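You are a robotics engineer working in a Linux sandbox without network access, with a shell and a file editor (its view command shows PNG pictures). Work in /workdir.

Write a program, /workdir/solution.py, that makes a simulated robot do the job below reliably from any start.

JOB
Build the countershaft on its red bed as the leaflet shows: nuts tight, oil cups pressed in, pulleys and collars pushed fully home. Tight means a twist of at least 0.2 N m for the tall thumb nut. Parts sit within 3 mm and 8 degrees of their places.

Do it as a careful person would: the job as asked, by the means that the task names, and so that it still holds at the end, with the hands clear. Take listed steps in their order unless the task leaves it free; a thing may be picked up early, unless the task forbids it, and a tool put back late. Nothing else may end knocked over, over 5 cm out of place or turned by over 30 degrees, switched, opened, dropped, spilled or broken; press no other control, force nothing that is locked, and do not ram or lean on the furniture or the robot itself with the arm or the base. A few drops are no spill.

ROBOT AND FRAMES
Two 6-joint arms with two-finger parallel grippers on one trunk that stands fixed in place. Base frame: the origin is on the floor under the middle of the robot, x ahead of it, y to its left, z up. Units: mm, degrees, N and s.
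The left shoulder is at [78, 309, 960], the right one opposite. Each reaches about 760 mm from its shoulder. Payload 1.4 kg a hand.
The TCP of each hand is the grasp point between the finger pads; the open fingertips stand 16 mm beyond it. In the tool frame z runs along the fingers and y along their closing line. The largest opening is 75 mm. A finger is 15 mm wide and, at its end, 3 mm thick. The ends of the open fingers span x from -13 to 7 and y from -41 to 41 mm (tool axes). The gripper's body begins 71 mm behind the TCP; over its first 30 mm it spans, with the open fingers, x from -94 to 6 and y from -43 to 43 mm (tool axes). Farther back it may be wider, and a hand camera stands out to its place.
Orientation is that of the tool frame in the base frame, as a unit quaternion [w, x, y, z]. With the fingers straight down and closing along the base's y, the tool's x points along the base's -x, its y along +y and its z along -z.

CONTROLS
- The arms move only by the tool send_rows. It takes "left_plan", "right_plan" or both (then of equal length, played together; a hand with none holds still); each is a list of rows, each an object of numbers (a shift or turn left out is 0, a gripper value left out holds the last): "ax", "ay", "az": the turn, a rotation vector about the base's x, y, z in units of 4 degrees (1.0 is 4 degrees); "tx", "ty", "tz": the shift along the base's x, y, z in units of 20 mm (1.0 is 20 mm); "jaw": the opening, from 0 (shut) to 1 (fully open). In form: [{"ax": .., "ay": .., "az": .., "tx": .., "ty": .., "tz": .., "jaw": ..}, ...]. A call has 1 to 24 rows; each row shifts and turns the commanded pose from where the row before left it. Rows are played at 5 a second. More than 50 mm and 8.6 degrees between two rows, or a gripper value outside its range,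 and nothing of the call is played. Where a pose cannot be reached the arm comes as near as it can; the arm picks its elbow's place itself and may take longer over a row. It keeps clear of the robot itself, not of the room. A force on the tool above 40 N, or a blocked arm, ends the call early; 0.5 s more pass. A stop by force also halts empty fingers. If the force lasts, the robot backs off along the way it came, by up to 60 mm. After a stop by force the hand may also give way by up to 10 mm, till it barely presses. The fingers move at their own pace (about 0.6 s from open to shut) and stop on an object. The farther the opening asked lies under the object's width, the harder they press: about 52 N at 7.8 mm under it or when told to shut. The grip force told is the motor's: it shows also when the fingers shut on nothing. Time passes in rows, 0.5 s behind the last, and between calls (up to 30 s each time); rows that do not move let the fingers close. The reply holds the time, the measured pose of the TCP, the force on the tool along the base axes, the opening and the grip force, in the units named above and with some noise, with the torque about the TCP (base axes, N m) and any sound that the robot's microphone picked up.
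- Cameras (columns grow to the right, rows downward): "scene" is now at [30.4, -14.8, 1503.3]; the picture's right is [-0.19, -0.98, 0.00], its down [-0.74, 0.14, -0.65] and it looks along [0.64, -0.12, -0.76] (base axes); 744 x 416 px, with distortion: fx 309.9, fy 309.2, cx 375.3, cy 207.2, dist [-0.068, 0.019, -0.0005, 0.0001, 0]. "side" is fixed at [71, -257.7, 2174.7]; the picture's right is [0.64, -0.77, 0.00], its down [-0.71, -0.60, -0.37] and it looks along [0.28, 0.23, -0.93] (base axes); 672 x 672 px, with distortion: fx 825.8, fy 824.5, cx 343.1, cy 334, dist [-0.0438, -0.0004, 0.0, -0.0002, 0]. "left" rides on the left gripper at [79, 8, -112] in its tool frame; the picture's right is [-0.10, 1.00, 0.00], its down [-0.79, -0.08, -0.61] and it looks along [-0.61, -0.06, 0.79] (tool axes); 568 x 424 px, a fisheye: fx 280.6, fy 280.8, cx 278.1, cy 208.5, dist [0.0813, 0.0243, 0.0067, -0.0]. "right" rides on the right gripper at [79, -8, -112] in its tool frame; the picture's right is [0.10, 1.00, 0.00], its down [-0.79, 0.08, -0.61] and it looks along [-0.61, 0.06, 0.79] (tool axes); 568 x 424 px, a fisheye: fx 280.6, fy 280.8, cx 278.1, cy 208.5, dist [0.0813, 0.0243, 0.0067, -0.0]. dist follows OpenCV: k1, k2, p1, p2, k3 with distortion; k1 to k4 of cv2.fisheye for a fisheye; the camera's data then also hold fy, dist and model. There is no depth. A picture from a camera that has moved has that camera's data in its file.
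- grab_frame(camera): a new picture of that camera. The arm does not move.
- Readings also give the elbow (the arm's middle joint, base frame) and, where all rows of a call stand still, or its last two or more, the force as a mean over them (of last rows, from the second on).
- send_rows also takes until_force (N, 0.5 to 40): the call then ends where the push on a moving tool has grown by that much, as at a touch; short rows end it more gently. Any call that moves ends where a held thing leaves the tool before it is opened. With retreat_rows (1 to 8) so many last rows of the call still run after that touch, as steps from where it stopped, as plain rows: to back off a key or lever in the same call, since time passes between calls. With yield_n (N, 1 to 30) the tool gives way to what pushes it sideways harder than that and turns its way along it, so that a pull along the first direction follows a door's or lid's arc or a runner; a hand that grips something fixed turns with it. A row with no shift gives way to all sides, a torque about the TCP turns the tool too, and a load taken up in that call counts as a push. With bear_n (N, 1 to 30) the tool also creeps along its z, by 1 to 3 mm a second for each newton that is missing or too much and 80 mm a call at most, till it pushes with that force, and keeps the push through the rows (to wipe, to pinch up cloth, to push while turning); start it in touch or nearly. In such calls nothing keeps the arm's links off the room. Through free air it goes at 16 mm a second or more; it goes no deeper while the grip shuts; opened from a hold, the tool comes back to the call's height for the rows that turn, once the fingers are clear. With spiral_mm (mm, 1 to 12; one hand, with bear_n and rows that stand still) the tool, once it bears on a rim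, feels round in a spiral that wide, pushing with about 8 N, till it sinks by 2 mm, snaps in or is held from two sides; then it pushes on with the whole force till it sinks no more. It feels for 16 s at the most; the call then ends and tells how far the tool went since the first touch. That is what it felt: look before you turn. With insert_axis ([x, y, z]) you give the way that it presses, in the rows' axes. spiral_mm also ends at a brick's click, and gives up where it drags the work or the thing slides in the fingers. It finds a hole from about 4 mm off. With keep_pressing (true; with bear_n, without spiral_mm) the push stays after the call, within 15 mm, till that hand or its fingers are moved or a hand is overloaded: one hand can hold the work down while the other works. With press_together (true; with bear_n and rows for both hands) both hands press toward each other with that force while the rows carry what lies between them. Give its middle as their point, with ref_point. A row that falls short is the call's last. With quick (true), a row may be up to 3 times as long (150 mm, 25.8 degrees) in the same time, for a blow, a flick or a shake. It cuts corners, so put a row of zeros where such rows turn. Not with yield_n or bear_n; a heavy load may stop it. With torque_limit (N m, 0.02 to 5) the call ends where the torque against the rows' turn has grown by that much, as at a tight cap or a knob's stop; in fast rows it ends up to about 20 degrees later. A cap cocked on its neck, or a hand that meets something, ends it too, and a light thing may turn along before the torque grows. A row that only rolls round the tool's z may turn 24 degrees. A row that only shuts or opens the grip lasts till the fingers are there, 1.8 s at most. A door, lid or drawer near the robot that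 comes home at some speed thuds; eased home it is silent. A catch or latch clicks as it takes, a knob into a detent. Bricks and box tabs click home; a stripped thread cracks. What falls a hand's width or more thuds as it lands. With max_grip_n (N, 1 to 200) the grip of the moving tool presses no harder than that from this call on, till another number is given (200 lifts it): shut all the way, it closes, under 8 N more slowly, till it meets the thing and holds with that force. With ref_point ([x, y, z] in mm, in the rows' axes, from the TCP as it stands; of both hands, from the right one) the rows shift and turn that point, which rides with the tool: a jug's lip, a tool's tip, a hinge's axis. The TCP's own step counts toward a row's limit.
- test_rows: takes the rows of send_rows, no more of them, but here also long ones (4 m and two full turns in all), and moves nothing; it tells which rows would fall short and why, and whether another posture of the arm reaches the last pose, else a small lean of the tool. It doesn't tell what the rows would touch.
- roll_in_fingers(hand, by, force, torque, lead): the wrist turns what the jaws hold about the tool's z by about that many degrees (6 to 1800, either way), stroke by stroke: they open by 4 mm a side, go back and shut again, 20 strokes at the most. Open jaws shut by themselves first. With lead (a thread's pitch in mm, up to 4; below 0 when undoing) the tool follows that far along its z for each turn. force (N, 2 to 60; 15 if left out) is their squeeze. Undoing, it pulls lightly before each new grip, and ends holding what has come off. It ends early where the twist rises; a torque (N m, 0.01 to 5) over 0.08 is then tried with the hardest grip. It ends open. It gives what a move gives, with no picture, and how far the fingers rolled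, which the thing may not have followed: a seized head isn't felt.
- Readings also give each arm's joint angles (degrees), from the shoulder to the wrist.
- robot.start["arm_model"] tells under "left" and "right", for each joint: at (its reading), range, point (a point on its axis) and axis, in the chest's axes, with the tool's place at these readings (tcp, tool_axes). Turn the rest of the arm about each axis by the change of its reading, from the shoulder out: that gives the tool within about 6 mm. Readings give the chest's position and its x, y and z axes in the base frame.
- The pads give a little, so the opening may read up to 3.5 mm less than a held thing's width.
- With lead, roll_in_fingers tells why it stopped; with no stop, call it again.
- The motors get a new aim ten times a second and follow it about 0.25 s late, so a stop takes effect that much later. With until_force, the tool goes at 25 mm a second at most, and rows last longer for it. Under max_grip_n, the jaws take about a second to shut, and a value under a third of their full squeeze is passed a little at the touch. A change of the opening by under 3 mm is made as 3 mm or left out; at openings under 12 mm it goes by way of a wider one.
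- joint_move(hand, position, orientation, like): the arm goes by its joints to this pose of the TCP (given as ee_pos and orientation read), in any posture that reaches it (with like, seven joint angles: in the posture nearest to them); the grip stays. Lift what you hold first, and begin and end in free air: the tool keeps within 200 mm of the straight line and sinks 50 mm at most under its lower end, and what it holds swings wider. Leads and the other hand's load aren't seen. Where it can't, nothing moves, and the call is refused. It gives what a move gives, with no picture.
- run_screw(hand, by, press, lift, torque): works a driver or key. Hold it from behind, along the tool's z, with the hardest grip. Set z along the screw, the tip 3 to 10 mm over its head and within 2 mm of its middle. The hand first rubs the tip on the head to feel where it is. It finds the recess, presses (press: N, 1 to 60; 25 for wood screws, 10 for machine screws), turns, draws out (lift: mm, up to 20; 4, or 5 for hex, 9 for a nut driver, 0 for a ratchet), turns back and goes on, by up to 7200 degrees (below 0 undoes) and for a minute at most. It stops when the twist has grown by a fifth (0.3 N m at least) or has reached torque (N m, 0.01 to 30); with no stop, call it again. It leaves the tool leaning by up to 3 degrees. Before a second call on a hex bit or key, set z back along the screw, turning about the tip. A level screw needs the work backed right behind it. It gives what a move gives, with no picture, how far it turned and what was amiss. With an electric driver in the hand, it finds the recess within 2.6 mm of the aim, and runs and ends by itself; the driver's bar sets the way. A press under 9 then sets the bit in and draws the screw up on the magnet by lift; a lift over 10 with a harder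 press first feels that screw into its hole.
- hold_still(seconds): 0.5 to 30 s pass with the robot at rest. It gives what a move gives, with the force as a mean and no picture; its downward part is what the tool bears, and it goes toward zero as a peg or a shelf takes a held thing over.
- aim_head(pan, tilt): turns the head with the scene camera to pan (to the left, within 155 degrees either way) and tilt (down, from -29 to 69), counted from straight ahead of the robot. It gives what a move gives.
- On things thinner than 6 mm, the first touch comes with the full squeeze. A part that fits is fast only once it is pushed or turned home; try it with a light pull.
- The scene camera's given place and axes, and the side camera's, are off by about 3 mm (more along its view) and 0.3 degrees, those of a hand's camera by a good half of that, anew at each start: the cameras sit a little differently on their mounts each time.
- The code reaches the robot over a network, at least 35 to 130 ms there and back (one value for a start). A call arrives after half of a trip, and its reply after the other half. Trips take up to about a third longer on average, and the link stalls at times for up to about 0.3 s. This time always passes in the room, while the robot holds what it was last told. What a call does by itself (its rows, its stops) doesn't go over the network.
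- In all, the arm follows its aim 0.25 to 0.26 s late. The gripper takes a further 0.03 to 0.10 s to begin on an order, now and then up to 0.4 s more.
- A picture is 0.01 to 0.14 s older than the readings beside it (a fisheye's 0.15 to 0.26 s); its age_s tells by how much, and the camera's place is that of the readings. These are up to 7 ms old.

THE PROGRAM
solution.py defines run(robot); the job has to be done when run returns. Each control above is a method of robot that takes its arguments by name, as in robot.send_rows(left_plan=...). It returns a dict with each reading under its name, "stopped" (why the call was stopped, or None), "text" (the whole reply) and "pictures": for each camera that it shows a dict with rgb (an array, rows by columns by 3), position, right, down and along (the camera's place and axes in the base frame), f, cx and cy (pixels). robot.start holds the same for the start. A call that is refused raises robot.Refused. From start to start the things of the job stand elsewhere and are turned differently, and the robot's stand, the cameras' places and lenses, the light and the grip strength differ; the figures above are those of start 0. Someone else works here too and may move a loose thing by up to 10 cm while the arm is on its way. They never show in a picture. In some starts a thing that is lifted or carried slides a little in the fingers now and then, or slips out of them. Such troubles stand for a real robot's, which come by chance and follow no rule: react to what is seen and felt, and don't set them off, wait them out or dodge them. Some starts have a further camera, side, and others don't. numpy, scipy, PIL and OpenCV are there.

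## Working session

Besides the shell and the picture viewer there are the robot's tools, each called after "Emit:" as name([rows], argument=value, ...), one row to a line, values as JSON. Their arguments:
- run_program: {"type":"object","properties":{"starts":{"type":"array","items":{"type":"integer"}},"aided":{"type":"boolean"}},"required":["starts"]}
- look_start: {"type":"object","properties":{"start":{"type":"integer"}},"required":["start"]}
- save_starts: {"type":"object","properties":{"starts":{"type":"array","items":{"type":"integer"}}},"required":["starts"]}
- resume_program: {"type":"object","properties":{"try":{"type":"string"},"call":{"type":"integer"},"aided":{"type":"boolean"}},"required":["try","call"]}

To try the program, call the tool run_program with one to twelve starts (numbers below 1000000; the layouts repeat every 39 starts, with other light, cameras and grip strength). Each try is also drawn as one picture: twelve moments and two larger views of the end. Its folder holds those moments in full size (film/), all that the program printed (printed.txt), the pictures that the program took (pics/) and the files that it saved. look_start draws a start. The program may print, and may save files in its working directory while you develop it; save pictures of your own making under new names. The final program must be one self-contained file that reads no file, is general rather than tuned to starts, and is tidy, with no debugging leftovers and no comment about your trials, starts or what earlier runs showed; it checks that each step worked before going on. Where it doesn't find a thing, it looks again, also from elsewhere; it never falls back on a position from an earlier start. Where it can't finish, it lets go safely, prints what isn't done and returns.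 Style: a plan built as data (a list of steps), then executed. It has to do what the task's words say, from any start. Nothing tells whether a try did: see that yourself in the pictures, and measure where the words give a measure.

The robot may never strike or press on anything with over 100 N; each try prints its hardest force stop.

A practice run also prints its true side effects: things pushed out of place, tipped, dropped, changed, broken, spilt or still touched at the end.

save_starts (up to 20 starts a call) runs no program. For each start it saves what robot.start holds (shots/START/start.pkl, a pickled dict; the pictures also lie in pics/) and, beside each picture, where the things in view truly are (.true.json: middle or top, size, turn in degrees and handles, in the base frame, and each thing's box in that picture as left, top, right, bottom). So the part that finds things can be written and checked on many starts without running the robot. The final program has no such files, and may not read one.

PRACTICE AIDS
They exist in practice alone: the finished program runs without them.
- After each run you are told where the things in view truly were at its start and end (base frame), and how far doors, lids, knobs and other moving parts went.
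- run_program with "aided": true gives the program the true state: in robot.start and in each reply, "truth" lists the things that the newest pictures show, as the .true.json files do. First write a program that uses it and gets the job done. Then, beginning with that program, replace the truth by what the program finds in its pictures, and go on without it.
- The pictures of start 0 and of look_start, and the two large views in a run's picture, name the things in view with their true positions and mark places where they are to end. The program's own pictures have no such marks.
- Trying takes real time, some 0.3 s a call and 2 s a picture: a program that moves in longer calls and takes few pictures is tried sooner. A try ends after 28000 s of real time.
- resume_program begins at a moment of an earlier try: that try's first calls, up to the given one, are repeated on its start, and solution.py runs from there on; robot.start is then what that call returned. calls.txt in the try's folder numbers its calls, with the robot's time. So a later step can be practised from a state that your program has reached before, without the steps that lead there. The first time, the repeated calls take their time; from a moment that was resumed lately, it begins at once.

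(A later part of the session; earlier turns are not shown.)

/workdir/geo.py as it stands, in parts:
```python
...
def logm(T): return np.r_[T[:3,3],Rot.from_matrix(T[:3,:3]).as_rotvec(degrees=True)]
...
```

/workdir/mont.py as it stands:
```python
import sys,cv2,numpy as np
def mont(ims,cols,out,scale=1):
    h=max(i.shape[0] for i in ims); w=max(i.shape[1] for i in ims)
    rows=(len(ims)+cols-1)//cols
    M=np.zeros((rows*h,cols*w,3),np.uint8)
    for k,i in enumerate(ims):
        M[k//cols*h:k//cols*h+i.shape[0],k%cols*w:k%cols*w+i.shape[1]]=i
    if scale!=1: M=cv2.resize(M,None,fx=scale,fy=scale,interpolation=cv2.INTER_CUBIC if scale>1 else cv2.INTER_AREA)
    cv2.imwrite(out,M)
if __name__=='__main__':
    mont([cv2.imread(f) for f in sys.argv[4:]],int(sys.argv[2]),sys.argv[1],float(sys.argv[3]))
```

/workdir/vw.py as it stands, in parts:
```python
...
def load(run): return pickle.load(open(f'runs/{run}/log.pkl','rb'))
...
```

```bash
cd /workdir && cat ba.py && cat kin.py && cat solution.py | tail -50 && ls start0 start0/pics v | head -80
```

```text
from models import *
from explib import q2R,rz
import pickle,sys
from mont import mont
np.set_printoptions(precision=2,suppress=True,linewidth=160)
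def P(x,y,z,yaw=0): return pose((x,y,z),rz(yaw))
OBJ=[['bed',P(587,4,740,-2)],['shaft',P(479,27,774,3)],['rest',P(479,27,740,3)],['tray',P(570,280,740)],['tray',P(570,-220,740)]]
for y,s in((212,1),(-152,-1)):
    OBJ+=[['lower',P(465,y,774)],['upper',P(530,y,752)],['cap',P(615,y,752)],['nut',P(465,y+68*s,752)],['nut',P(530,y+68*s,752)],['cup',P(615,y+68*s,754)]]
OBJ+=[['spacer',P(465,348,765)],['vee',P(551,348,781)],['collar',P(636,348,767)],['flanged',P(499,-288,779)],['collar',P(600,-288,767)]]
FING=np.array([(7,0,18),(-4,0,18),(-50,0,-40),(-50,0,-70),(10,0,-70),(7,3,18),(-4,3,18),(10,28,-55),(10,28,-70),(-50,28,-70)],float)
def handmask(pic,CT,w):
    m=np.zeros(pic.im.shape[:2],np.uint8)
    for s in(-1,1):
        V=FING.copy(); V[:,1]=s*(V[:,1]+w/2); cv2.fillConvexPoly(m,cv2.convexHull(np.round(pic.project(apply(CT,V))).astype(np.int32)),1)
    m[285:]=1
    return cv2.dilate(m,np.ones((11,11),np.uint8))
def samples(pic,S,OBJ,Tc,mask,gap=3,maxd=420):
    out=[]
    for k,(n,T) in enumerate(OBJ):
        M=inv(Tc)@T
        if np.linalg.norm(apply(M,S[n].centre))-S[n].radius>maxd: continue
        E,t=outline(pic,S[n],M,gap); Pc=apply(M,points(S[n].V,E,t)); uv=pic.project(Pc); ok=pic.inside(uv)&(Pc[:,2]>10)
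        E,t,uv,Pc=E[ok],t[ok],uv[ok],Pc[ok]; ok=mask[uv[:,1].round().astype(int),uv[:,0].round().astype(int)]==0
        if not ok.any(): continue
        for n2,T2 in OBJ:
            M2=inv(T2)@Tc; ok&=~S[n2].blocks(M2[:3,3],apply(M2,Pc))
        if ok.any(): out.append((k,E[ok],t[ok]))
    return out
def world(S,OBJ,sm):
    Pw=np.vstack([apply(OBJ[k][1],points(S[OBJ[k][0]].V,E,t)) for k,E,t in sm])
    Dw=np.vstack([(S[OBJ[k][0]].V[E[:,1]]-S[OBJ[k][0]].V[E[:,0]])@OBJ[k][1][:3,:3].T for k,E,t in sm])
    return Pw,Dw
def maps(pic):
    gx=cv2.Sobel(pic.im,cv2.CV_32F,1,0)/8; gy=cv2.Sobel(pic.im,cv2.CV_32F,0,1)/8; M=[]
    for a in np.arange(8)*np.pi/8:
        g=((gx*np.cos(a)+gy*np.sin(a))**2).sum(2); M.append(g)
    M=np.array(M); M=(M-M.mean(0))/(M.mean(0)+30)
    return np.array([cv2.GaussianBlur(m,(0,0),2) for m in M])
def coarse(pic,Pw,Dw,Tc,M,R=36):
    res=[]; o=np.arange(-R,R+1,2); H,W=M.shape[1:]
    for roll in(-6,-3,0,3,6):
      for dz in(-8,0,8):
        T=Tc@expm([0,0,dz,0,0,roll]); uv,n=normals(pic,apply(inv(T),Pw[::2]),Dw[::2]@T[:3,:3])
        b=np.round(np.arctan2(n[:,1],n[:,0])/(np.pi/8)).astype(int)%8; u,v=np.round(uv).astype(int).T
        sc=M[b[:,None,None],np.clip(v[:,None,None]+o[None,:,None],0,H-1),np.clip(u[:,None,None]+o[None,None,:],0,W-1)].mean(0)
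        i,j=np.unravel_index(sc.argmax(),sc.shape); res.append((sc[i,j],T@expm([0,0,0,np.degrees(o[i]/pic.f[1]),-np.degrees(o[j]/pic.f[0]),0])))
    res.sort(key=lambda a:-a[0]); return res
def assoc(r,off,st,sig):
    d=off-r[:,None]; w=st*np.exp(-.5*(d/sig)**2); W=w.sum(1)
    return (w*d).sum(1)/(W+1e-9),W/(W+.15),w.max(1)
def camfit(pic,Pw,Dw,Tc,sigs):
    for sig in sigs:
        Pc=apply(inv(Tc),Pw); uv,n=normals(pic,Pc,Dw@Tc[:3,:3]); off,st=pic.steps(uv,n,np.ceil(2.5*sig))
        J=np.stack([((pic.project(apply(inv(expm(e*.01)),Pc))-uv)*n).sum(1)/.01 for e in np.eye(6)],1); x=np.zeros(6)
        for it in range(6):
            d,w,q=assoc(J@x,off,st,sig); x+=np.linalg.solve((J.T*w)@J+np.eye(6)*.1,(J.T*w)@d)
        Tc=Tc@expm(x)
    return Tc,q.mean()
def draw(pic,uv,box=None,sc=3,col=None):
    im=cv2.resize(pic.p['rgb'][:300,:,::-1].copy(),None,fx=sc,fy=sc,interpolation=cv2.INTER_CUBIC)
    for i,(u,v) in enumerate(uv): cv2.circle(im,(int((u+.5)*sc*16-8),int((v+.5)*sc*16-8)),12,(255,255,0) if col is None or col[i] else (255,0,255),-1,cv2.LINE_AA,4)
    return im[::-1,::-1].copy()
def views(run):
    st,log,mv=pickle.load(open(f'runs/{run}/log.pkl','rb')); out=[]
    for i,(tag,h,r,rd) in enumerate(log):
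        if tag in('leaf','jaw'): continue
        pic=Picture(r['pictures'][h]); Tt=pose(rd[h+'_ee_pos'],q2R(rd[h+'_orientation']))
        out.append(dict(i=i,h=h,pic=pic,Tt=Tt,q=rd[h+'_joint angles'],mask=handmask(pic,inv(pic.T)@Tt,rd[h+'_gripper_width'])))
    return out
if __name__=='__main__':
    S=build(D0); VS=views('006_start0'); ims=[]; cams={}
    for v in VS:
        pic=v['pic']; sm=samples(pic,S,OBJ,pic.T,v['mask']); Pw,Dw=world(S,OBJ,sm); res=coarse(pic,Pw,Dw,pic.T,maps(pic)); best=[]
        for sc,T in res[:3]:
            Pw,Dw=world(S,OBJ,samples(pic,S,OBJ,T,v['mask'])); best.append(camfit(pic,Pw,Dw,T,(4,3,2,1.5)))
        T,q=max(best,key=lambda a:a[1]); cams[v['i']]=T
        print(v['i'],v['h'],len(Pw),round(res[0][0],2),round(q,2),logm(inv(pic.T)@T))
        Pw,Dw=world(S,OBJ,samples(pic,S,OBJ,T,v['mask'])); cv2.imwrite(f"v/o{v['i']}.png",draw(pic,pic.project(apply(inv(T),Pw))))
    pickle.dump((cams,OBJ,D0),open('ba0.pkl','wb'))
import numpy as np,pickle
from scipy.spatial.transform import Rotation as Rot
from scipy.optimize import least_squares
from explib import *
st=pickle.load(open('shots/0/start.pkl','rb'))
AM=st['arm_model']
def fk(h,q):
    m=AM[h]; R=np.eye(3); t=np.zeros(3)
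    for i in range(7):
        a=np.array(m['axis'][i]); 
        if not a.any(): continue
        a=a/np.linalg.norm(a); p=np.array(m['point'][i])
        Ri=Rot.from_rotvec(a*np.radians(q[i]-m['at'][i])).as_matrix()
        t=t+R@(p-Ri@p); R=R@Ri
    return R@np.array(m['tcp'])+t+[0,0,960],R@np.array(m['tool_axes']).T
def ik(h,p,R,q0=None):
    m=AM[h]; q0=np.array(m['at'] if q0 is None else q0); idx=[0,1,3,4,5,6]
    def f(x):
        q=q0.copy(); q[idx]=x; a,B=fk(h,q)
        return np.r_[a-p,Rot.from_matrix(B@R.T).as_rotvec()*200]
    r=least_squares(f,q0[idx]); q=q0.copy(); q[idx]=r.x
    rg=np.array(m['range'])[idx]
    return q,np.linalg.norm(r.fun),np.min(np.minimum(r.x-rg[:,0],rg[:,1]-r.x))
if __name__=='__main__':
    print(fk('left',[7.1, 24.9, 0.0, 80.2, 74.6, 89.8, 7.1]))
    for p in [(465,212),(636,348),(615,212),(480,30),(590,55),(640,90),(680,50),(640,-20),(640,180)]:
      for tilt in (0,15,30):
        out=[]
        for z in (765,810,850,900,950):
            q,e,mg=ik('left',np.array([*p,z]),ry(-tilt)@DOWN)
            out.append(f'{z}: q4={q[4]:4.0f} q3={q[3]:4.0f} m={mg:4.0f} e={e:2.0f}')
        print(p,tilt,' | '.join(out))
def ry(d): return Rot.from_euler('y',d,degrees=True).as_matrix()
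def rx(d): return Rot.from_euler('x',d,degrees=True).as_matrix()
def q2R(q): return Rot.from_quat([q[1],q[2],q[3],q[0]]).as_matrix()
def ori(tilt,yaw=0,roll=0): return rz(yaw)@ry(-tilt)@DOWN@rz(roll)
class X:
    def __init__(s,robot):
        s.r=robot; s.last=robot.start; s.log=[]; s.moves=[]
        s.cmd={h:s.pose(h) for h in('left','right')}
    def pose(s,h): return np.array(s.last[h+'_ee_pos'],float),q2R(s.last[h+'_orientation'])
    def go(s,h,p,R,jaw=None,step=40,still=1,test=True,quiet=False,**kw):
        p0,R0=s.cmd[h]; d=np.array(p,float)-p0; w=Rot.from_matrix(R@R0.T).as_rotvec(degrees=True)
        n=max(1,int(np.ceil(max(np.linalg.norm(d)/step,np.linalg.norm(w)/7))))
        row=dict(tx=d[0]/n/20,ty=d[1]/n/20,tz=d[2]/n/20,ax=w[0]/n/4,ay=w[1]/n/4,az=w[2]/n/4)
        if jaw is not None: row['jaw']=jaw
        rows=[row]*n+[{}]*still
        if test:
            t=s.r.test_rows(**{h+'_plan':rows[:24]})['text']
            if 'short' in t: print('SKIP',h,p,t[:200]); return None
        while rows:
            s.last=s.r.send_rows(**{h+'_plan':rows[:24]},**kw); rows=rows[24:]
        s.cmd[h]=(np.array(p,float),R)
        q,Q=s.pose(h)
        s.moves.append((h,np.array(p,float),R,{k:v for k,v in s.last.items() if k not in('pictures',)}))
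        if not quiet: print(h,'go',np.round(p,1),'err',np.round(q-p,1),np.round(Rot.from_matrix(Q@R.T).as_rotvec(degrees=True),1),'F',s.last[h+'_force'],s.last['stopped'],'t',s.last['clock'])
        return s.last
    def snap(s,cam,tag=''):
        r=s.r.grab_frame(camera=cam); s.log.append((tag,cam,r,{k:v for k,v in s.last.items() if k not in('pictures','truth')})); return r
    def save(s):
        pickle.dump((s.r.start,s.log,s.moves),open('log.pkl','wb'))
I=[0,1,3,4,5,6]
def run(robot):
    x=X(robot); h='left'; m=robot.start['arm_model'][h]
    def fk(q6):
        R=np.eye(3); t=np.zeros(3)
        for i,qi in zip(I,q6):
            a=np.array(m['axis'][i]); a=a/np.linalg.norm(a); p=np.array(m['point'][i])
            Ri=Rot.from_rotvec(a*np.radians(qi-m['at'][i])).as_matrix(); t=t+R@(p-Ri@p); R=R@Ri
        return R@np.array(m['tcp'])+t+[0,0,960],R@Rot.from_matrix(np.array(m['tool_axes']).T).as_matrix()
    x.go(h,[420,280,930],ori(20))
    q0=np.array([25,50,70,15,95,6.]); x.go(h,*fk(q0)); x.moves=[]
    rec=[]
    def gq(q,still=0):
        x.go(h,*fk(q),test=False,quiet=True,still=still); rec.append((q.copy(),x.moves[-1][3]))
    amp=np.array([.8,1.8,-1.5,1.2,1,1])
    def gs(q): gq(q); x.snap(h,q.copy())
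    for u in list(np.linspace(0,1,5))+list(np.linspace(.9,-1,14)): gs(q0+amp*u)
    gs(q0)
    for j in range(4):
        for u in [.5,1,1.5,2,1.5,1,.5,0,-.5,-1,-1.5,-2,0]: gs(q0+np.eye(6)[j]*u*(1,1.3,1.3,1)[j]*(.6 if j==0 else 1))
    x.save()
start0:
pics

start0/pics:
000_left.json
000_left.png
000_right.json
000_right.png
000_scene.json
000_scene.png
000_side.json
000_side.png

v:
a.png
b.png
o10.png
o11.png
o12.png
o13.png
o14.png
o15.png
o16.png
o17.png
o18.png
o19.png
o20.png
o21.png
o22.png
o23.png
o24.png
o25.png
o26.png
o27.png
o28.png
o29.png
o30.png
o31.png
o32.png
o33.png
o34.png
o35.png
o36.png
o49.png
o50.png
o51.png
o52.png
o53.png
o54.png
o55.png
o56.png
o57.png
o58.png
o59.png
o6.png
o60.png
o61.png
o62.png
o7.png
o8.png
o9.png
```

View /workdir/start0/pics/000_scene.png

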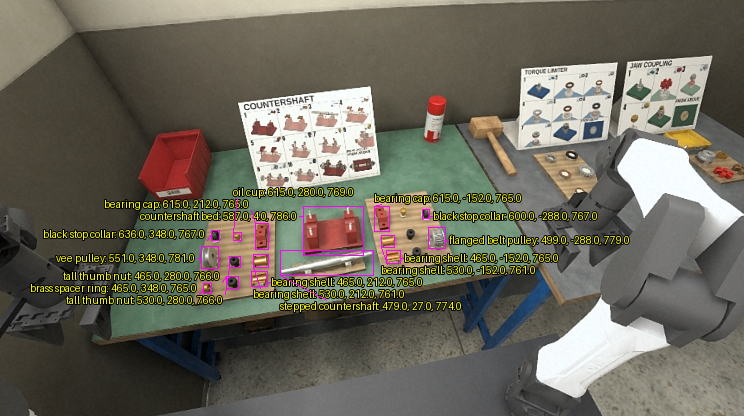

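View /workdir/start0/pics/000_side.png

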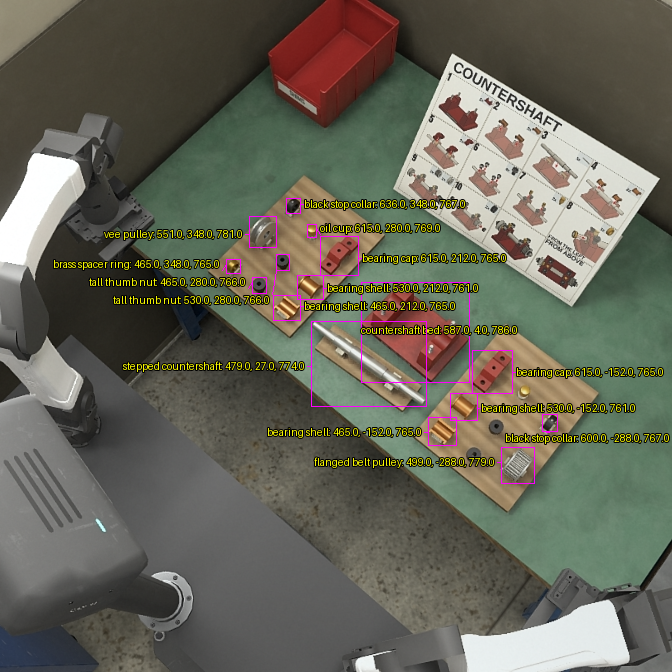

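```bash
cd /workdir && cat ba2.py && python3 -c "
import pickle
c,O,D=pickle.load(open('ba2.pkl','rb'))
print({k:round(float(v),2) for k,v in D.items()})
from geo import *
np.set_printoptions(precision=1,suppress=True,linewidth=160)
for n,T in O: print(n,logm(T))
st=pickle.load(open('shots/0/start.pkl','rb'))
print(st.keys())
import json
print(json.dumps(st['arm_model']))
print(st['text'])
"; ls runs runs/006_start0 | head -30; cat mont.py crop.py vw.py
```

```text
from ba import *
import scipy.sparse as sp
def run_ba(VS,cams,OBJ,D,fixed=(),sigs=(3,2,1.5,1,.8,.7,.7),intr=True,loose=('shaft','spacer','vee','collar','flanged','lower','cup')):
    names=[k for k in D if k not in fixed]; nD=len(names); nO=len(OBJ); nC=len(VS); N=nD+6*nO+6*nC+10
    for sig in sigs:
        S=build(D); dS={}
        for n in names:
            S2=build({**D,n:D[n]+.01},light=True); dS[n]={k:(S2[k].V-S[k].V)/.01 for k in S if np.abs(S2[k].V-S[k].V).max()>0}
        Js=[];offs=[];sts=[];who=[]
        for ci,v in enumerate(VS):
            pic=v['pic']; Tc=cams[v['i']]; sm=samples(pic,S,OBJ,Tc,v['mask'],maxd=300)
            for k,E,t in sm:
                n_,T=OBJ[k]; M=inv(Tc)@T; Pl=points(S[n_].V,E,t); Pc=apply(M,Pl); uv,n=normals(pic,Pc,(S[n_].V[E[:,1]]-S[n_].V[E[:,0]])@M[:3,:3].T)
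                G=np.stack([((pic.project(Pc+e*.01)-uv)*n).sum(1)/.01 for e in np.eye(3)],1); Gl=G@M[:3,:3]
                J=np.zeros((len(t),N),np.float32)
                for j,nm in enumerate(names):
                    if n_ in dS[nm]: J[:,j]=(points(dS[nm][n_],E,t)*Gl).sum(1)
                J[:,nD+6*k:nD+6*k+6]=np.c_[Gl,np.radians(np.cross(Pl,Gl))]
                o=nD+6*nO+6*ci; J[:,o:o+6]=-np.c_[G,np.radians(np.cross(Pc,G))]
                o=N-10+5*(v['h']=='right'); d=uv-pic.c; r2=((d/pic.f)**2).sum(1)
                J[:,o:o+5]=np.c_[d*n/pic.f,n,(d*n).sum(1)*r2*.01]
                off,st=pic.steps(uv,n,np.ceil(2.5*sig),lumas(S[n_],E)); Js.append(sp.csr_matrix(J)); offs.append(off); sts.append(st); who+=[n_]*len(t)
        J=sp.vstack(Js).tocsr().astype(float); off=np.vstack(offs); st=np.vstack(sts); x=np.zeros(N); who=np.array(who)
        pr=np.ones(N)*1.; pr[:nD]=1
        for k,(n_,T) in enumerate(OBJ):
            if n_ not in loose: pr[nD+6*k+2:nD+6*k+5]=1e8
            if n_[0]=='k': pr[nD+6*k:nD+6*k+6]=1e8
            if n_ in('nut','cup','cap','upper'): pr[nD+6*k:nD+6*k+6]=1e8
            if n_ in('nut','cup'): pr[nD+6*k+5]=1e8
            if n_ in('shaft','spacer','vee','collar','flanged'): pr[nD+6*k+4]=1e8
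        pr[nD+18:nD+30]=1e8; pr[-10:]=1 if intr else 1e9
        for it in range(8):
            d,w,q=assoc(J@x,off,st,sig); H=(J.T@sp.diags(w)@J).toarray()+np.diag(pr); x+=np.linalg.solve(H,J.T@(w*d)-pr*x)
        for j,n in enumerate(names): D[n]+=x[j]
        for k in range(nO): OBJ[k][1]=OBJ[k][1]@expm(x[nD+6*k:nD+6*k+6])
        for ci,v in enumerate(VS):
            o=nD+6*nO+6*ci; cams[v['i']]=cams[v['i']]@expm(x[o:o+6])
            y=x[N-10+5*(v['h']=='right'):][:5]; pic=v['pic']; pic.f=pic.f+y[:2]; pic.c=pic.c+y[2:4]; pic.k=pic.k+np.r_[y[4]*.01,np.zeros(len(pic.k)-1)]
        print(sig,len(d),'q',q.mean().round(3),'rms',np.sqrt((w*d*d).sum()/w.sum()).round(3))
    sd=np.sqrt(np.diag(np.linalg.inv(H)))*.5
    print(' '.join(f'{n}={D[n]:.2f}'+('?' if sd[j]>.08 else '') for j,n in enumerate(names)))
    print({str(n):round(float(q[who==n].mean()),2) for n in set(who)})
    for v in(VS[0],VS[-1]): print(v['pic'].f,v['pic'].c,v['pic'].k[0])
    for n,T in OBJ:
        if n in loose+('bed','rest'): print(n,logm(T))
    S=build(D)
    for v in VS:
        pic=v['pic']; T=cams[v['i']]; Pw,Dw=world(S,OBJ,samples(pic,S,OBJ,T,v['mask'])); uv,n=normals(pic,apply(inv(T),Pw),Dw@T[:3,:3]); off,st=pic.steps(uv,n,2)
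        cv2.imwrite(f"v/o{v['i']}.png",draw(pic,uv,col=assoc(np.zeros(len(uv)),off,st,.7)[2]>.3))
if __name__=='__main__':
    cams,_,D=pickle.load(open('ba1.pkl','rb')); VS=[v for v in views('006_start0') if v['i'] not in(50,52,54,55)]
    D={**D0,**D}; D.update(sr=4,sx=30,ob=13,ol=27,oh=31,ox=5,or_=7.5,fw=15,ff=12.5,bh=15)
    G=pose((570,30,0))@pose(R=rz(.5))@pose((-570,-30,0)); cams={k:G@T for k,T in cams.items()}; OBJ[0][1]=G@OBJ[0][1]
    OBJ+=[['k'+n,P(*T[:2,3],752)] for n,T in OBJ if n in('spacer','collar','vee','flanged','cup','lower')]+[['kshaft',P(478.4,27.3,751,3)]]
    OBJ[1][1]=P(478.4,27.3,774,3);OBJ[2][1]=P(478.4,27.3,740,3)
    run_ba(VS,cams,OBJ,D,fixed=('sc','ac','os','oy'),sigs=(2,1.5,1,.8,.7,.7),intr=False,loose=('shaft','spacer','vee','collar','flanged','lower'))
    pickle.dump((cams,OBJ,D),open('ba2.pkl','wb'))
{'bx': 54.41, 'by': 84.67, 'bh': 15.51, 'py': 55.05, 'pw': 13.93, 'pb': 45.9, 'pt': 41.25, 'ph': 65.86, 'seat': 14.22, 'sx': 30.05, 'sr': 3.64, 'sh': 91.93, 'sc': 0.7, 'cl': 40.94, 'cw': 13.93, 'ce': 12.07, 'c0': 20.54, 'c1': 13.26, 'ch': 25.9, 'cs': 14.66, 'cx': 30.1, 'chr': 4.4, 'cor': 3.16, 'hl': 17.38, 'hf': 14.57, 'hF': 17.47, 'hR': 13.9, 'hr': 10.17, 'al': 122.83, 'am': 36.3, 'aj': 73.31, 'aM': 11.97, 'aJ': 9.75, 'aE': 7.76, 'ac': 0.8, 'nR': 12.28, 'nr': 7.22, 'nh': 29.14, 'nk': 17.12, 'nb': 4.31, 'oh': 30.53, 'oR': 8.44, 'or_': 8.06, 'ol': 30.48, 'ob': 13.24, 'ox': 6.5, 'oy': 10.0, 'os': 3.0, 'spR': 12.95, 'spw': 4.56, 'spb': 8.07, 'coR': 15.34, 'cow': 6.01, 'cob': 9.67, 'vR': 28.74, 'vw': 9.73, 'vf': 6.46, 'vr': 19.25, 'vg': 3.16, 'vb': 8.33, 'fR': 26.63, 'fw': 14.67, 'ff': 12.19, 'fr': 21.71, 'fb': 10.1, 'tx': 139.66, 'ty': 104.55, 'th': 11.49, 'rx': 29.59, 'ry': 99.55, 'rh': 11.39, 'kr': 8.85, 'kh': 8.08, 'ka': 9.1, 'kb': 16.89, 'kw':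 10.83, 'kz': 10.93, 'qa': 4.55, 'qb': 15.83, 'qc': 50.27, 'qd': 62.91, 'qz': 15.64, 'kspacer0': 10.22, 'kspacer1': 15.69, 'kspacer2': 6.91, 'kspacer3': 4.03, 'kspacer4': 6.37, 'kspacer5': 9.94, 'kspacer6': 6.75, 'kspacer7': 5.05, 'kcollar0': 11.18, 'kcollar1': 16.98, 'kcollar2': 7.87, 'kcollar3': 3.51, 'kcollar4': 7.19, 'kcollar5': 10.93, 'kcollar6': 7.11, 'kcollar7': 4.47, 'kvee0': 16.46, 'kvee1': 22.2, 'kvee2': 11.97, 'kvee3': 3.6, 'kvee4': 11.39, 'kvee5': 14.94, 'kvee6': 5.41, 'kvee7': 5.11, 'kflanged0': 15.21, 'kflanged1': 18.99, 'kflanged2': 17.02, 'kflanged3': 3.81, 'kflanged4': 15.48, 'kflanged5': 19.74, 'kflanged6': 5.62, 'kflanged7': 3.7}
bed [587.3   4.5 740.   -0.   -0.   -1.5]
shaft [478.6  27.4 774.    0.1   0.    3. ]
rest [478.5  27.5 740.    0.   -0.    3. ]
tray [570. 280. 740.  -0.  -0.  -0.]
tray [ 570. -220.  740.    0.    0.   -0.]
lower [465.  212.  774.    0.1  -0.4   0. ]
upper [530. 212. 752.   0.  -0.   0.]
cap [615. 212. 752.   0.  -0.   0.]
nut [465. 280. 752.  -0.  -0.  -0.]
nut [530. 280. 752.  -0.   0.  -0.]
cup [615. 280. 754.   0.   0.   0.]
lower [ 465.  -151.9  773.9    0.1   -0.5    0. ]
upper [ 530. -152.  752.   -0.   -0.    0.]
cap [ 615. -152.  752.   -0.   -0.   -0.]
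nut [ 465. -220.  752.   -0.   -0.    0.]
nut [ 530. -220.  752.    0.   -0.    0.]
cup [ 615. -220.  754.   -0.    0.    0.]
spacer [464.5 347.9 765.4  -0.3   0.   -0.4]
vee [550.6 348.  781.1   0.2  -0.   -0.1]
collar [635.7 348.1 766.3   0.3  -0.    0.7]
flanged [ 499.3 -287.9  778.8   -0.2   -0.    -0. ]
collar [ 600.6 -288.2  766.    -0.2    0.    -0.8]
klower [465. 212. 752.   0.   0.  -0.]
kcup [615. 280. 752.   0.   0.   0.]
klower [ 465. -152.  752.   -0.   -0.   -0.]
kcup [ 615. -220.  752.    0.   -0.    0.]
kspacer [465. 348. 752.   0.  -0.   0.]
kvee [551. 348. 752.  -0.  -0.  -0.]
kcollar [636. 348. 752.   0.  -0.  -0.]
kflanged [ 499. -288.  752.    0.    0.    0.]
kcollar [ 600. -288.  752.    0.    0.   -0.]
kshaft [478.4  27.3 751.    0.    0.    3. ]
dict_keys(['stopped', 'text', 'clock', 'left_ee_pos', 'left_orientation', 'left_force', 'left_torque', 'left_gripper_width', 'left_finger_force', 'left_joint angles', 'left_elbow', 'right_ee_pos', 'right_orientation', 'right_force', 'right_torque', 'right_gripper_width', 'right_finger_force', 'right_joint angles', 'right_elbow', 'chest position', 'chest axes', 'head pan, tilt', 'pictures', 'arm_model'])
{"left": {"at": [-28.18, 5.09, 0.0, 97.69, 76.94, 90.07, -27.92], "range": [[-148.0, 173.0], [-88.0, 118.0], [0.0, 0.0], [2.0, 175.0], [-88.0, 88.0], [2.0, 178.0], [-118.0, 118.0]], "point": [[60.0, 300.0, -40.9], [77.6, 309.4, 0.0], [77.6, 309.4, 0.0], [98.3, 320.5, 263.0], [320.6, 439.6, 267.2], [355.7, 458.4, 193.4], [321.0, 439.9, 157.9]], "axis": [[0.0, 0.0, -1.0], [-0.4722, 0.8815, 0.0], [0.0, 0.0, 0.0], [-0.4722, 0.8815, 0.0], [-0.4722, 0.8815, 0.0], [0.8815, 0.4722, 0.0047], [-0.0036, -0.0033, 1.0]], "slides": [false, false, false, false, false, false, false], "tcp": [277.5, 440.1, 26.8], "tool_axes":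 [[-1.0, -0.0046, -0.0036], [-0.0046, 1.0, 0.0033], [0.0036, 0.0033, -1.0]]}, "right": {"at": [-37.83, 4.4, 0.0, 98.49, 76.83, 90.71, -37.78], "range": [[-148.0, 173.0], [-88.0, 118.0], [0.0, 0.0], [2.0, 175.0], [-88.0, 88.0], [2.0, 178.0], [-118.0, 118.0]], "point": [[60.0, -300.0, -40.9], [75.8, -312.2, 0.0], [75.8, -312.2, 0.0], [91.8, -324.7, 263.2], [291.0, -479.4, 267.0], [322.5, -503.8, 193.2], [291.1, -480.1, 157.7]], "axis": [[0.0, 0.0, 1.0], [0.6134, 0.7898, 0.0], [0.0, 0.0, 0.0], [0.6134, 0.7898, 0.0], [0.6134, 0.7898, 0.0], [-0.7898, 0.6134, -0.0048], [-0.0039, -0.0128, -0.9999]], "slides": [false, false, false, false, false, false, false], "tcp": [246.6, -481.7, 26.9], "tool_axes": [[-1.0, 0.0011, 0.0039], [0.001, 0.9999, -0.0128], [-0.0039, -0.0128, -0.9999]]}}
clock: 0.0
left_ee_pos: [277.5, 440.1, 986.7]
left_orientation: [0.002, -0.002, 1.0, 0.002]
left_force: [-0.2, 0.1, 0.6]
left_torque: [-0.05, 0.04, 0.0]
left_gripper_width: 75.0
left_finger_force: 0.1
left_joint angles: [-28.2, 5.1, 0.0, 97.7, 76.9, 90.1, -27.9]
left_elbow: [98.1, 320.0, 1222.8]
right_ee_pos: [246.4, -481.9, 986.9]
right_orientation: [-0.002, 0.001, 1.0, -0.006]
right_force: [-1.0, -0.5, 0.7]
right_torque: [-0.04, 0.02, 0.0]
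right_gripper_width: 75.0
right_finger_force: 0.0
right_joint angles: [-37.8, 4.4, 0.0, 98.5, 76.8, 90.7, -37.8]
right_elbow: [92.1, -325.0, 1223.0]
chest position: [0.0, -0.0, 960.0]
chest axes: [[1.0, -0.0004, 0.0], [0.0004, 1.0, 0.0], [0.0, 0.0, 1.0]]
head pan, tilt: [-10.9, 49.1]
runs:
003_start5
004_start0
005_start0
006_start0
007_start0
008_start0
009_start0

runs/006_start0:
calls.txt
film
film.png
log.pkl
pics
printed.txt
solution.py
import sys,cv2,numpy as np
def mont(ims,cols,out,scale=1):
    h=max(i.shape[0] for i in ims); w=max(i.shape[1] for i in ims)
    rows=(len(ims)+cols-1)//cols
    M=np.zeros((rows*h,cols*w,3),np.uint8)
    for k,i in enumerate(ims):
        M[k//cols*h:k//cols*h+i.shape[0],k%cols*w:k%cols*w+i.shape[1]]=i
    if scale!=1: M=cv2.resize(M,None,fx=scale,fy=scale,interpolation=cv2.INTER_CUBIC if scale>1 else cv2.INTER_AREA)
    cv2.imwrite(out,M)
if __name__=='__main__':
    mont([cv2.imread(f) for f in sys.argv[4:]],int(sys.argv[2]),sys.argv[1],float(sys.argv[3]))
from vw import *
import sys
def proj(p,P):
    d=np.asarray(P,float).reshape(-1,3)-p['position']; c=np.stack([d@p['right'],d@p['down'],d@p['along']],1)
    r=np.hypot(c[:,0],c[:,1]); th=np.arctan2(r,c[:,2]); k=p['dist']; td=th*(1+k[0]*th**2+k[1]*th**4+k[2]*th**6+k[3]*th**8)
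    return np.stack([p['cx']+p['f']*td*c[:,0]/r,p['cy']+p['fy']*td*c[:,1]/r],1),np.linalg.norm(d,axis=1)
def crops(log,P,size,n,out=240,ids=None):
    c=[]
    for i,l in enumerate(log):
        p=list(l[2]['pictures'].values())[0]
        if ids is not None and i not in ids: continue
        uv,d=proj(p,P); u,v=uv[0]
        if 30<u<540 and 20<v<215: c.append((d[0],i,u,v,p))
    c.sort(key=lambda a:a[0]); ims=[]
    for d,i,u,v,p in c[:n]:
        s=out/(size*290/d)
        M=np.array([[-s,0,out/2+s*u],[0,-s,out/2+s*v]]); im=cv2.warpAffine(p['rgb'][:,:,::-1].copy(),M,(out,out),flags=cv2.INTER_CUBIC)
        cv2.putText(im,str(i),(3,14),0,.5,(0,255,255)); ims.append(im)
    while len(ims)<n: ims.append(np.zeros((out,out,3),np.uint8))
    return ims
if __name__=='__main__':
    st,log,mv=load('006_start0'); ims=[]
    for P,s in [((465,212,765),70),((530,212,761),70),((615,212,765),110),((615,280,769),60),((530,280,766),60)]: ims+=crops(log,P,s,6,280)
    mont(ims,6,'v/a.png'); ims=[]
    for P,s in [((465,348,765),60),((551,348,781),100),((636,348,767),60),((499,-288,779),100),((483,100,774),130)]: ims+=crops(log,P,s,6,280)
    mont(ims,6,'v/b.png')
import sys,pickle,cv2,numpy as np
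from mont import mont
def load(run): return pickle.load(open(f'runs/{run}/log.pkl','rb'))
if __name__=='__main__':
    st,log,mv=load(sys.argv[1]); cols=int(sys.argv[2]); sc=float(sys.argv[3]); h=int(sys.argv[4])
    ims=[]
    for i in map(int,sys.argv[5:]):
        im=list(log[i][2]['pictures'].values())[0]['rgb'][:h,:,::-1][::-1,::-1].copy(); cv2.putText(im,str(i),(3,14),0,.5,(0,255,255)); ims.append(im)
    mont(ims,cols,'v/a.png',sc)
```

```bash
cd /workdir && python3 - <<'E'
import cv2
from mont import mont
ims=[cv2.imread(f'shots/{s}/pics/000_scene.png') for s in range(1,39,2)]
mont(ims[:16],4,'v/a.png',.62)
E
ls shots/1 shots/1/pics; python3 -c "
import json;d=json.load(open('/workdir/shots/1/pics/000_side.true.json'));print(json.dumps(d)[:1500])"; cat runs/005_start0/calls.txt | head -20; cat runs/005_start0/printed.txt | head -40 | cut -c1-600
```

```text
shots/1:
pics
start.pkl

shots/1/pics:
000_left.json
000_left.png
000_left.true.json
000_right.json
000_right.png
000_right.true.json
000_scene.json
000_scene.png
000_scene.true.json
000_side.json
000_side.png
000_side.true.json
{"time_s": 0.0, "things": [{"name": "countershaft bed", "centre": [637.0, 26.0, 786.0], "size": [170.0, 110.0, 92.0], "yaw": -69.0, "tilt": 0, "foot_top_z": [740.0, 832.0], "box": [329, 233, 424, 295]}, {"name": "bearing shell", "centre": [465.0, 212.0, 765.0], "size": [35.0, 35.0, 17.0], "yaw": -90.0, "tilt": 0, "foot_top_z": [756.0, 774.0], "box": [233, 302, 258, 326]}, {"name": "bearing shell", "centre": [530.0, 212.0, 761.0], "size": [35.0, 35.0, 17.0], "yaw": -90.0, "tilt": 180, "foot_top_z": [752.0, 769.0], "box": [247, 271, 272, 295]}, {"name": "bearing cap", "centre": [615.0, 212.0, 765.0], "size": [28.0, 82.0, 26.0], "yaw": -90.0, "tilt": 0, "foot_top_z": [752.0, 778.0], "box":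 [261, 216, 292, 263]}, {"name": "bearing shell", "centre": [465.0, -152.0, 765.0], "size": [35.0, 35.0, 17.0], "yaw": -90.0, "tilt": 0, "foot_top_z": [756.0, 774.0], "box": [426, 373, 452, 398]}, {"name": "bearing shell", "centre": [530.0, -152.0, 761.0], "size": [35.0, 35.0, 17.0], "yaw": -90.0, "tilt": 180, "foot_top_z": [752.0, 769.0], "box": [437, 340, 462, 364]}, {"name": "bearing cap", "centre": [615.0, -152.0, 765.0], "size": [28.0, 82.0, 26.0], "yaw": -90.0, "tilt": 0, "foot_top_z": [752.0, 778.0], "box": [450, 284, 480, 331]}, {"name": "stepped countershaft", "centre": [488.0, 32.0, 774.0], "size": [248.0, 24.0, 24.0], "yaw": -97.0, "tilt": 0, "foot_top_z": [762.0, 786.0], "box": [281, 301, 410, 372]}, {"name": "brass spacer ring", "centre": [465.0, 348.0, 765.0], "size": [10.0, 26.0,
1 1.9 s send_rows
2 1.9 s test_rows
3 3.1 s send_rows
4 3.1 s test_rows
left go [400 250 950] err [-2.2  1.6  2.7] [-0.2 -0.2 -0.1] F [-2.4, 1.3, -0.4] None t 1.9 []
left hand would fall short: row 3, 4, 5, 6, 7 (row 3: joint 4 at its end (1 is at the shoulder); short by 10.0 mm and 0.0 degrees; no clear posture reaches the last pose from here; it does with the tool turned by [0.0, -30.0, 0.0] degrees about the base axes)
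left go [560  60 950] err [-97.9 118.7   3.2] [-0.5 -0.6  0. ] F [1.4, 0.3, 0.6] None t 3.1 []
0 degrees)
right_ee_pos: [246.7, -481.9, 986.9]
right_orientation: [-0.002, 0.001, 1.0, -0.007]
right_force: [0.5, 0.2, 0.0]
right_torque: [0.01, 0.01, -0.03]
right_gripper_width: 75.0
right_finger_force: 0.0
right_joint angles: [-37.8, 4.4, 0.0, 98.5, 76.8, 90.7, -37.8]
right_elbow: [92.1, -325.0, 1223.0]
left joints allow a turn about the tool's z of: [140.0, -100.0]
chest position: [0.0, -0.0, 960.0]
chest axes: [[1.0, 0.0, 0.0], [0.0, 1.0, 0.0], [0.0, 0.0, 1.0]]
head pan, tilt: [-10.9, 49.1] {'stopped': None, 'clock': 3.1, 'head pan, tilt': [-10.9, 49.1], 'pictures': {}}
left hand would fall short: row 1, 2, 3, 4, 5, 6, 7 (row 1: joint 4 at its end (1 is at the shoulder); short by 32.0 mm and 0.0 degrees; no clear posture reaches the last pose from here)
['Refused', 'start']
```

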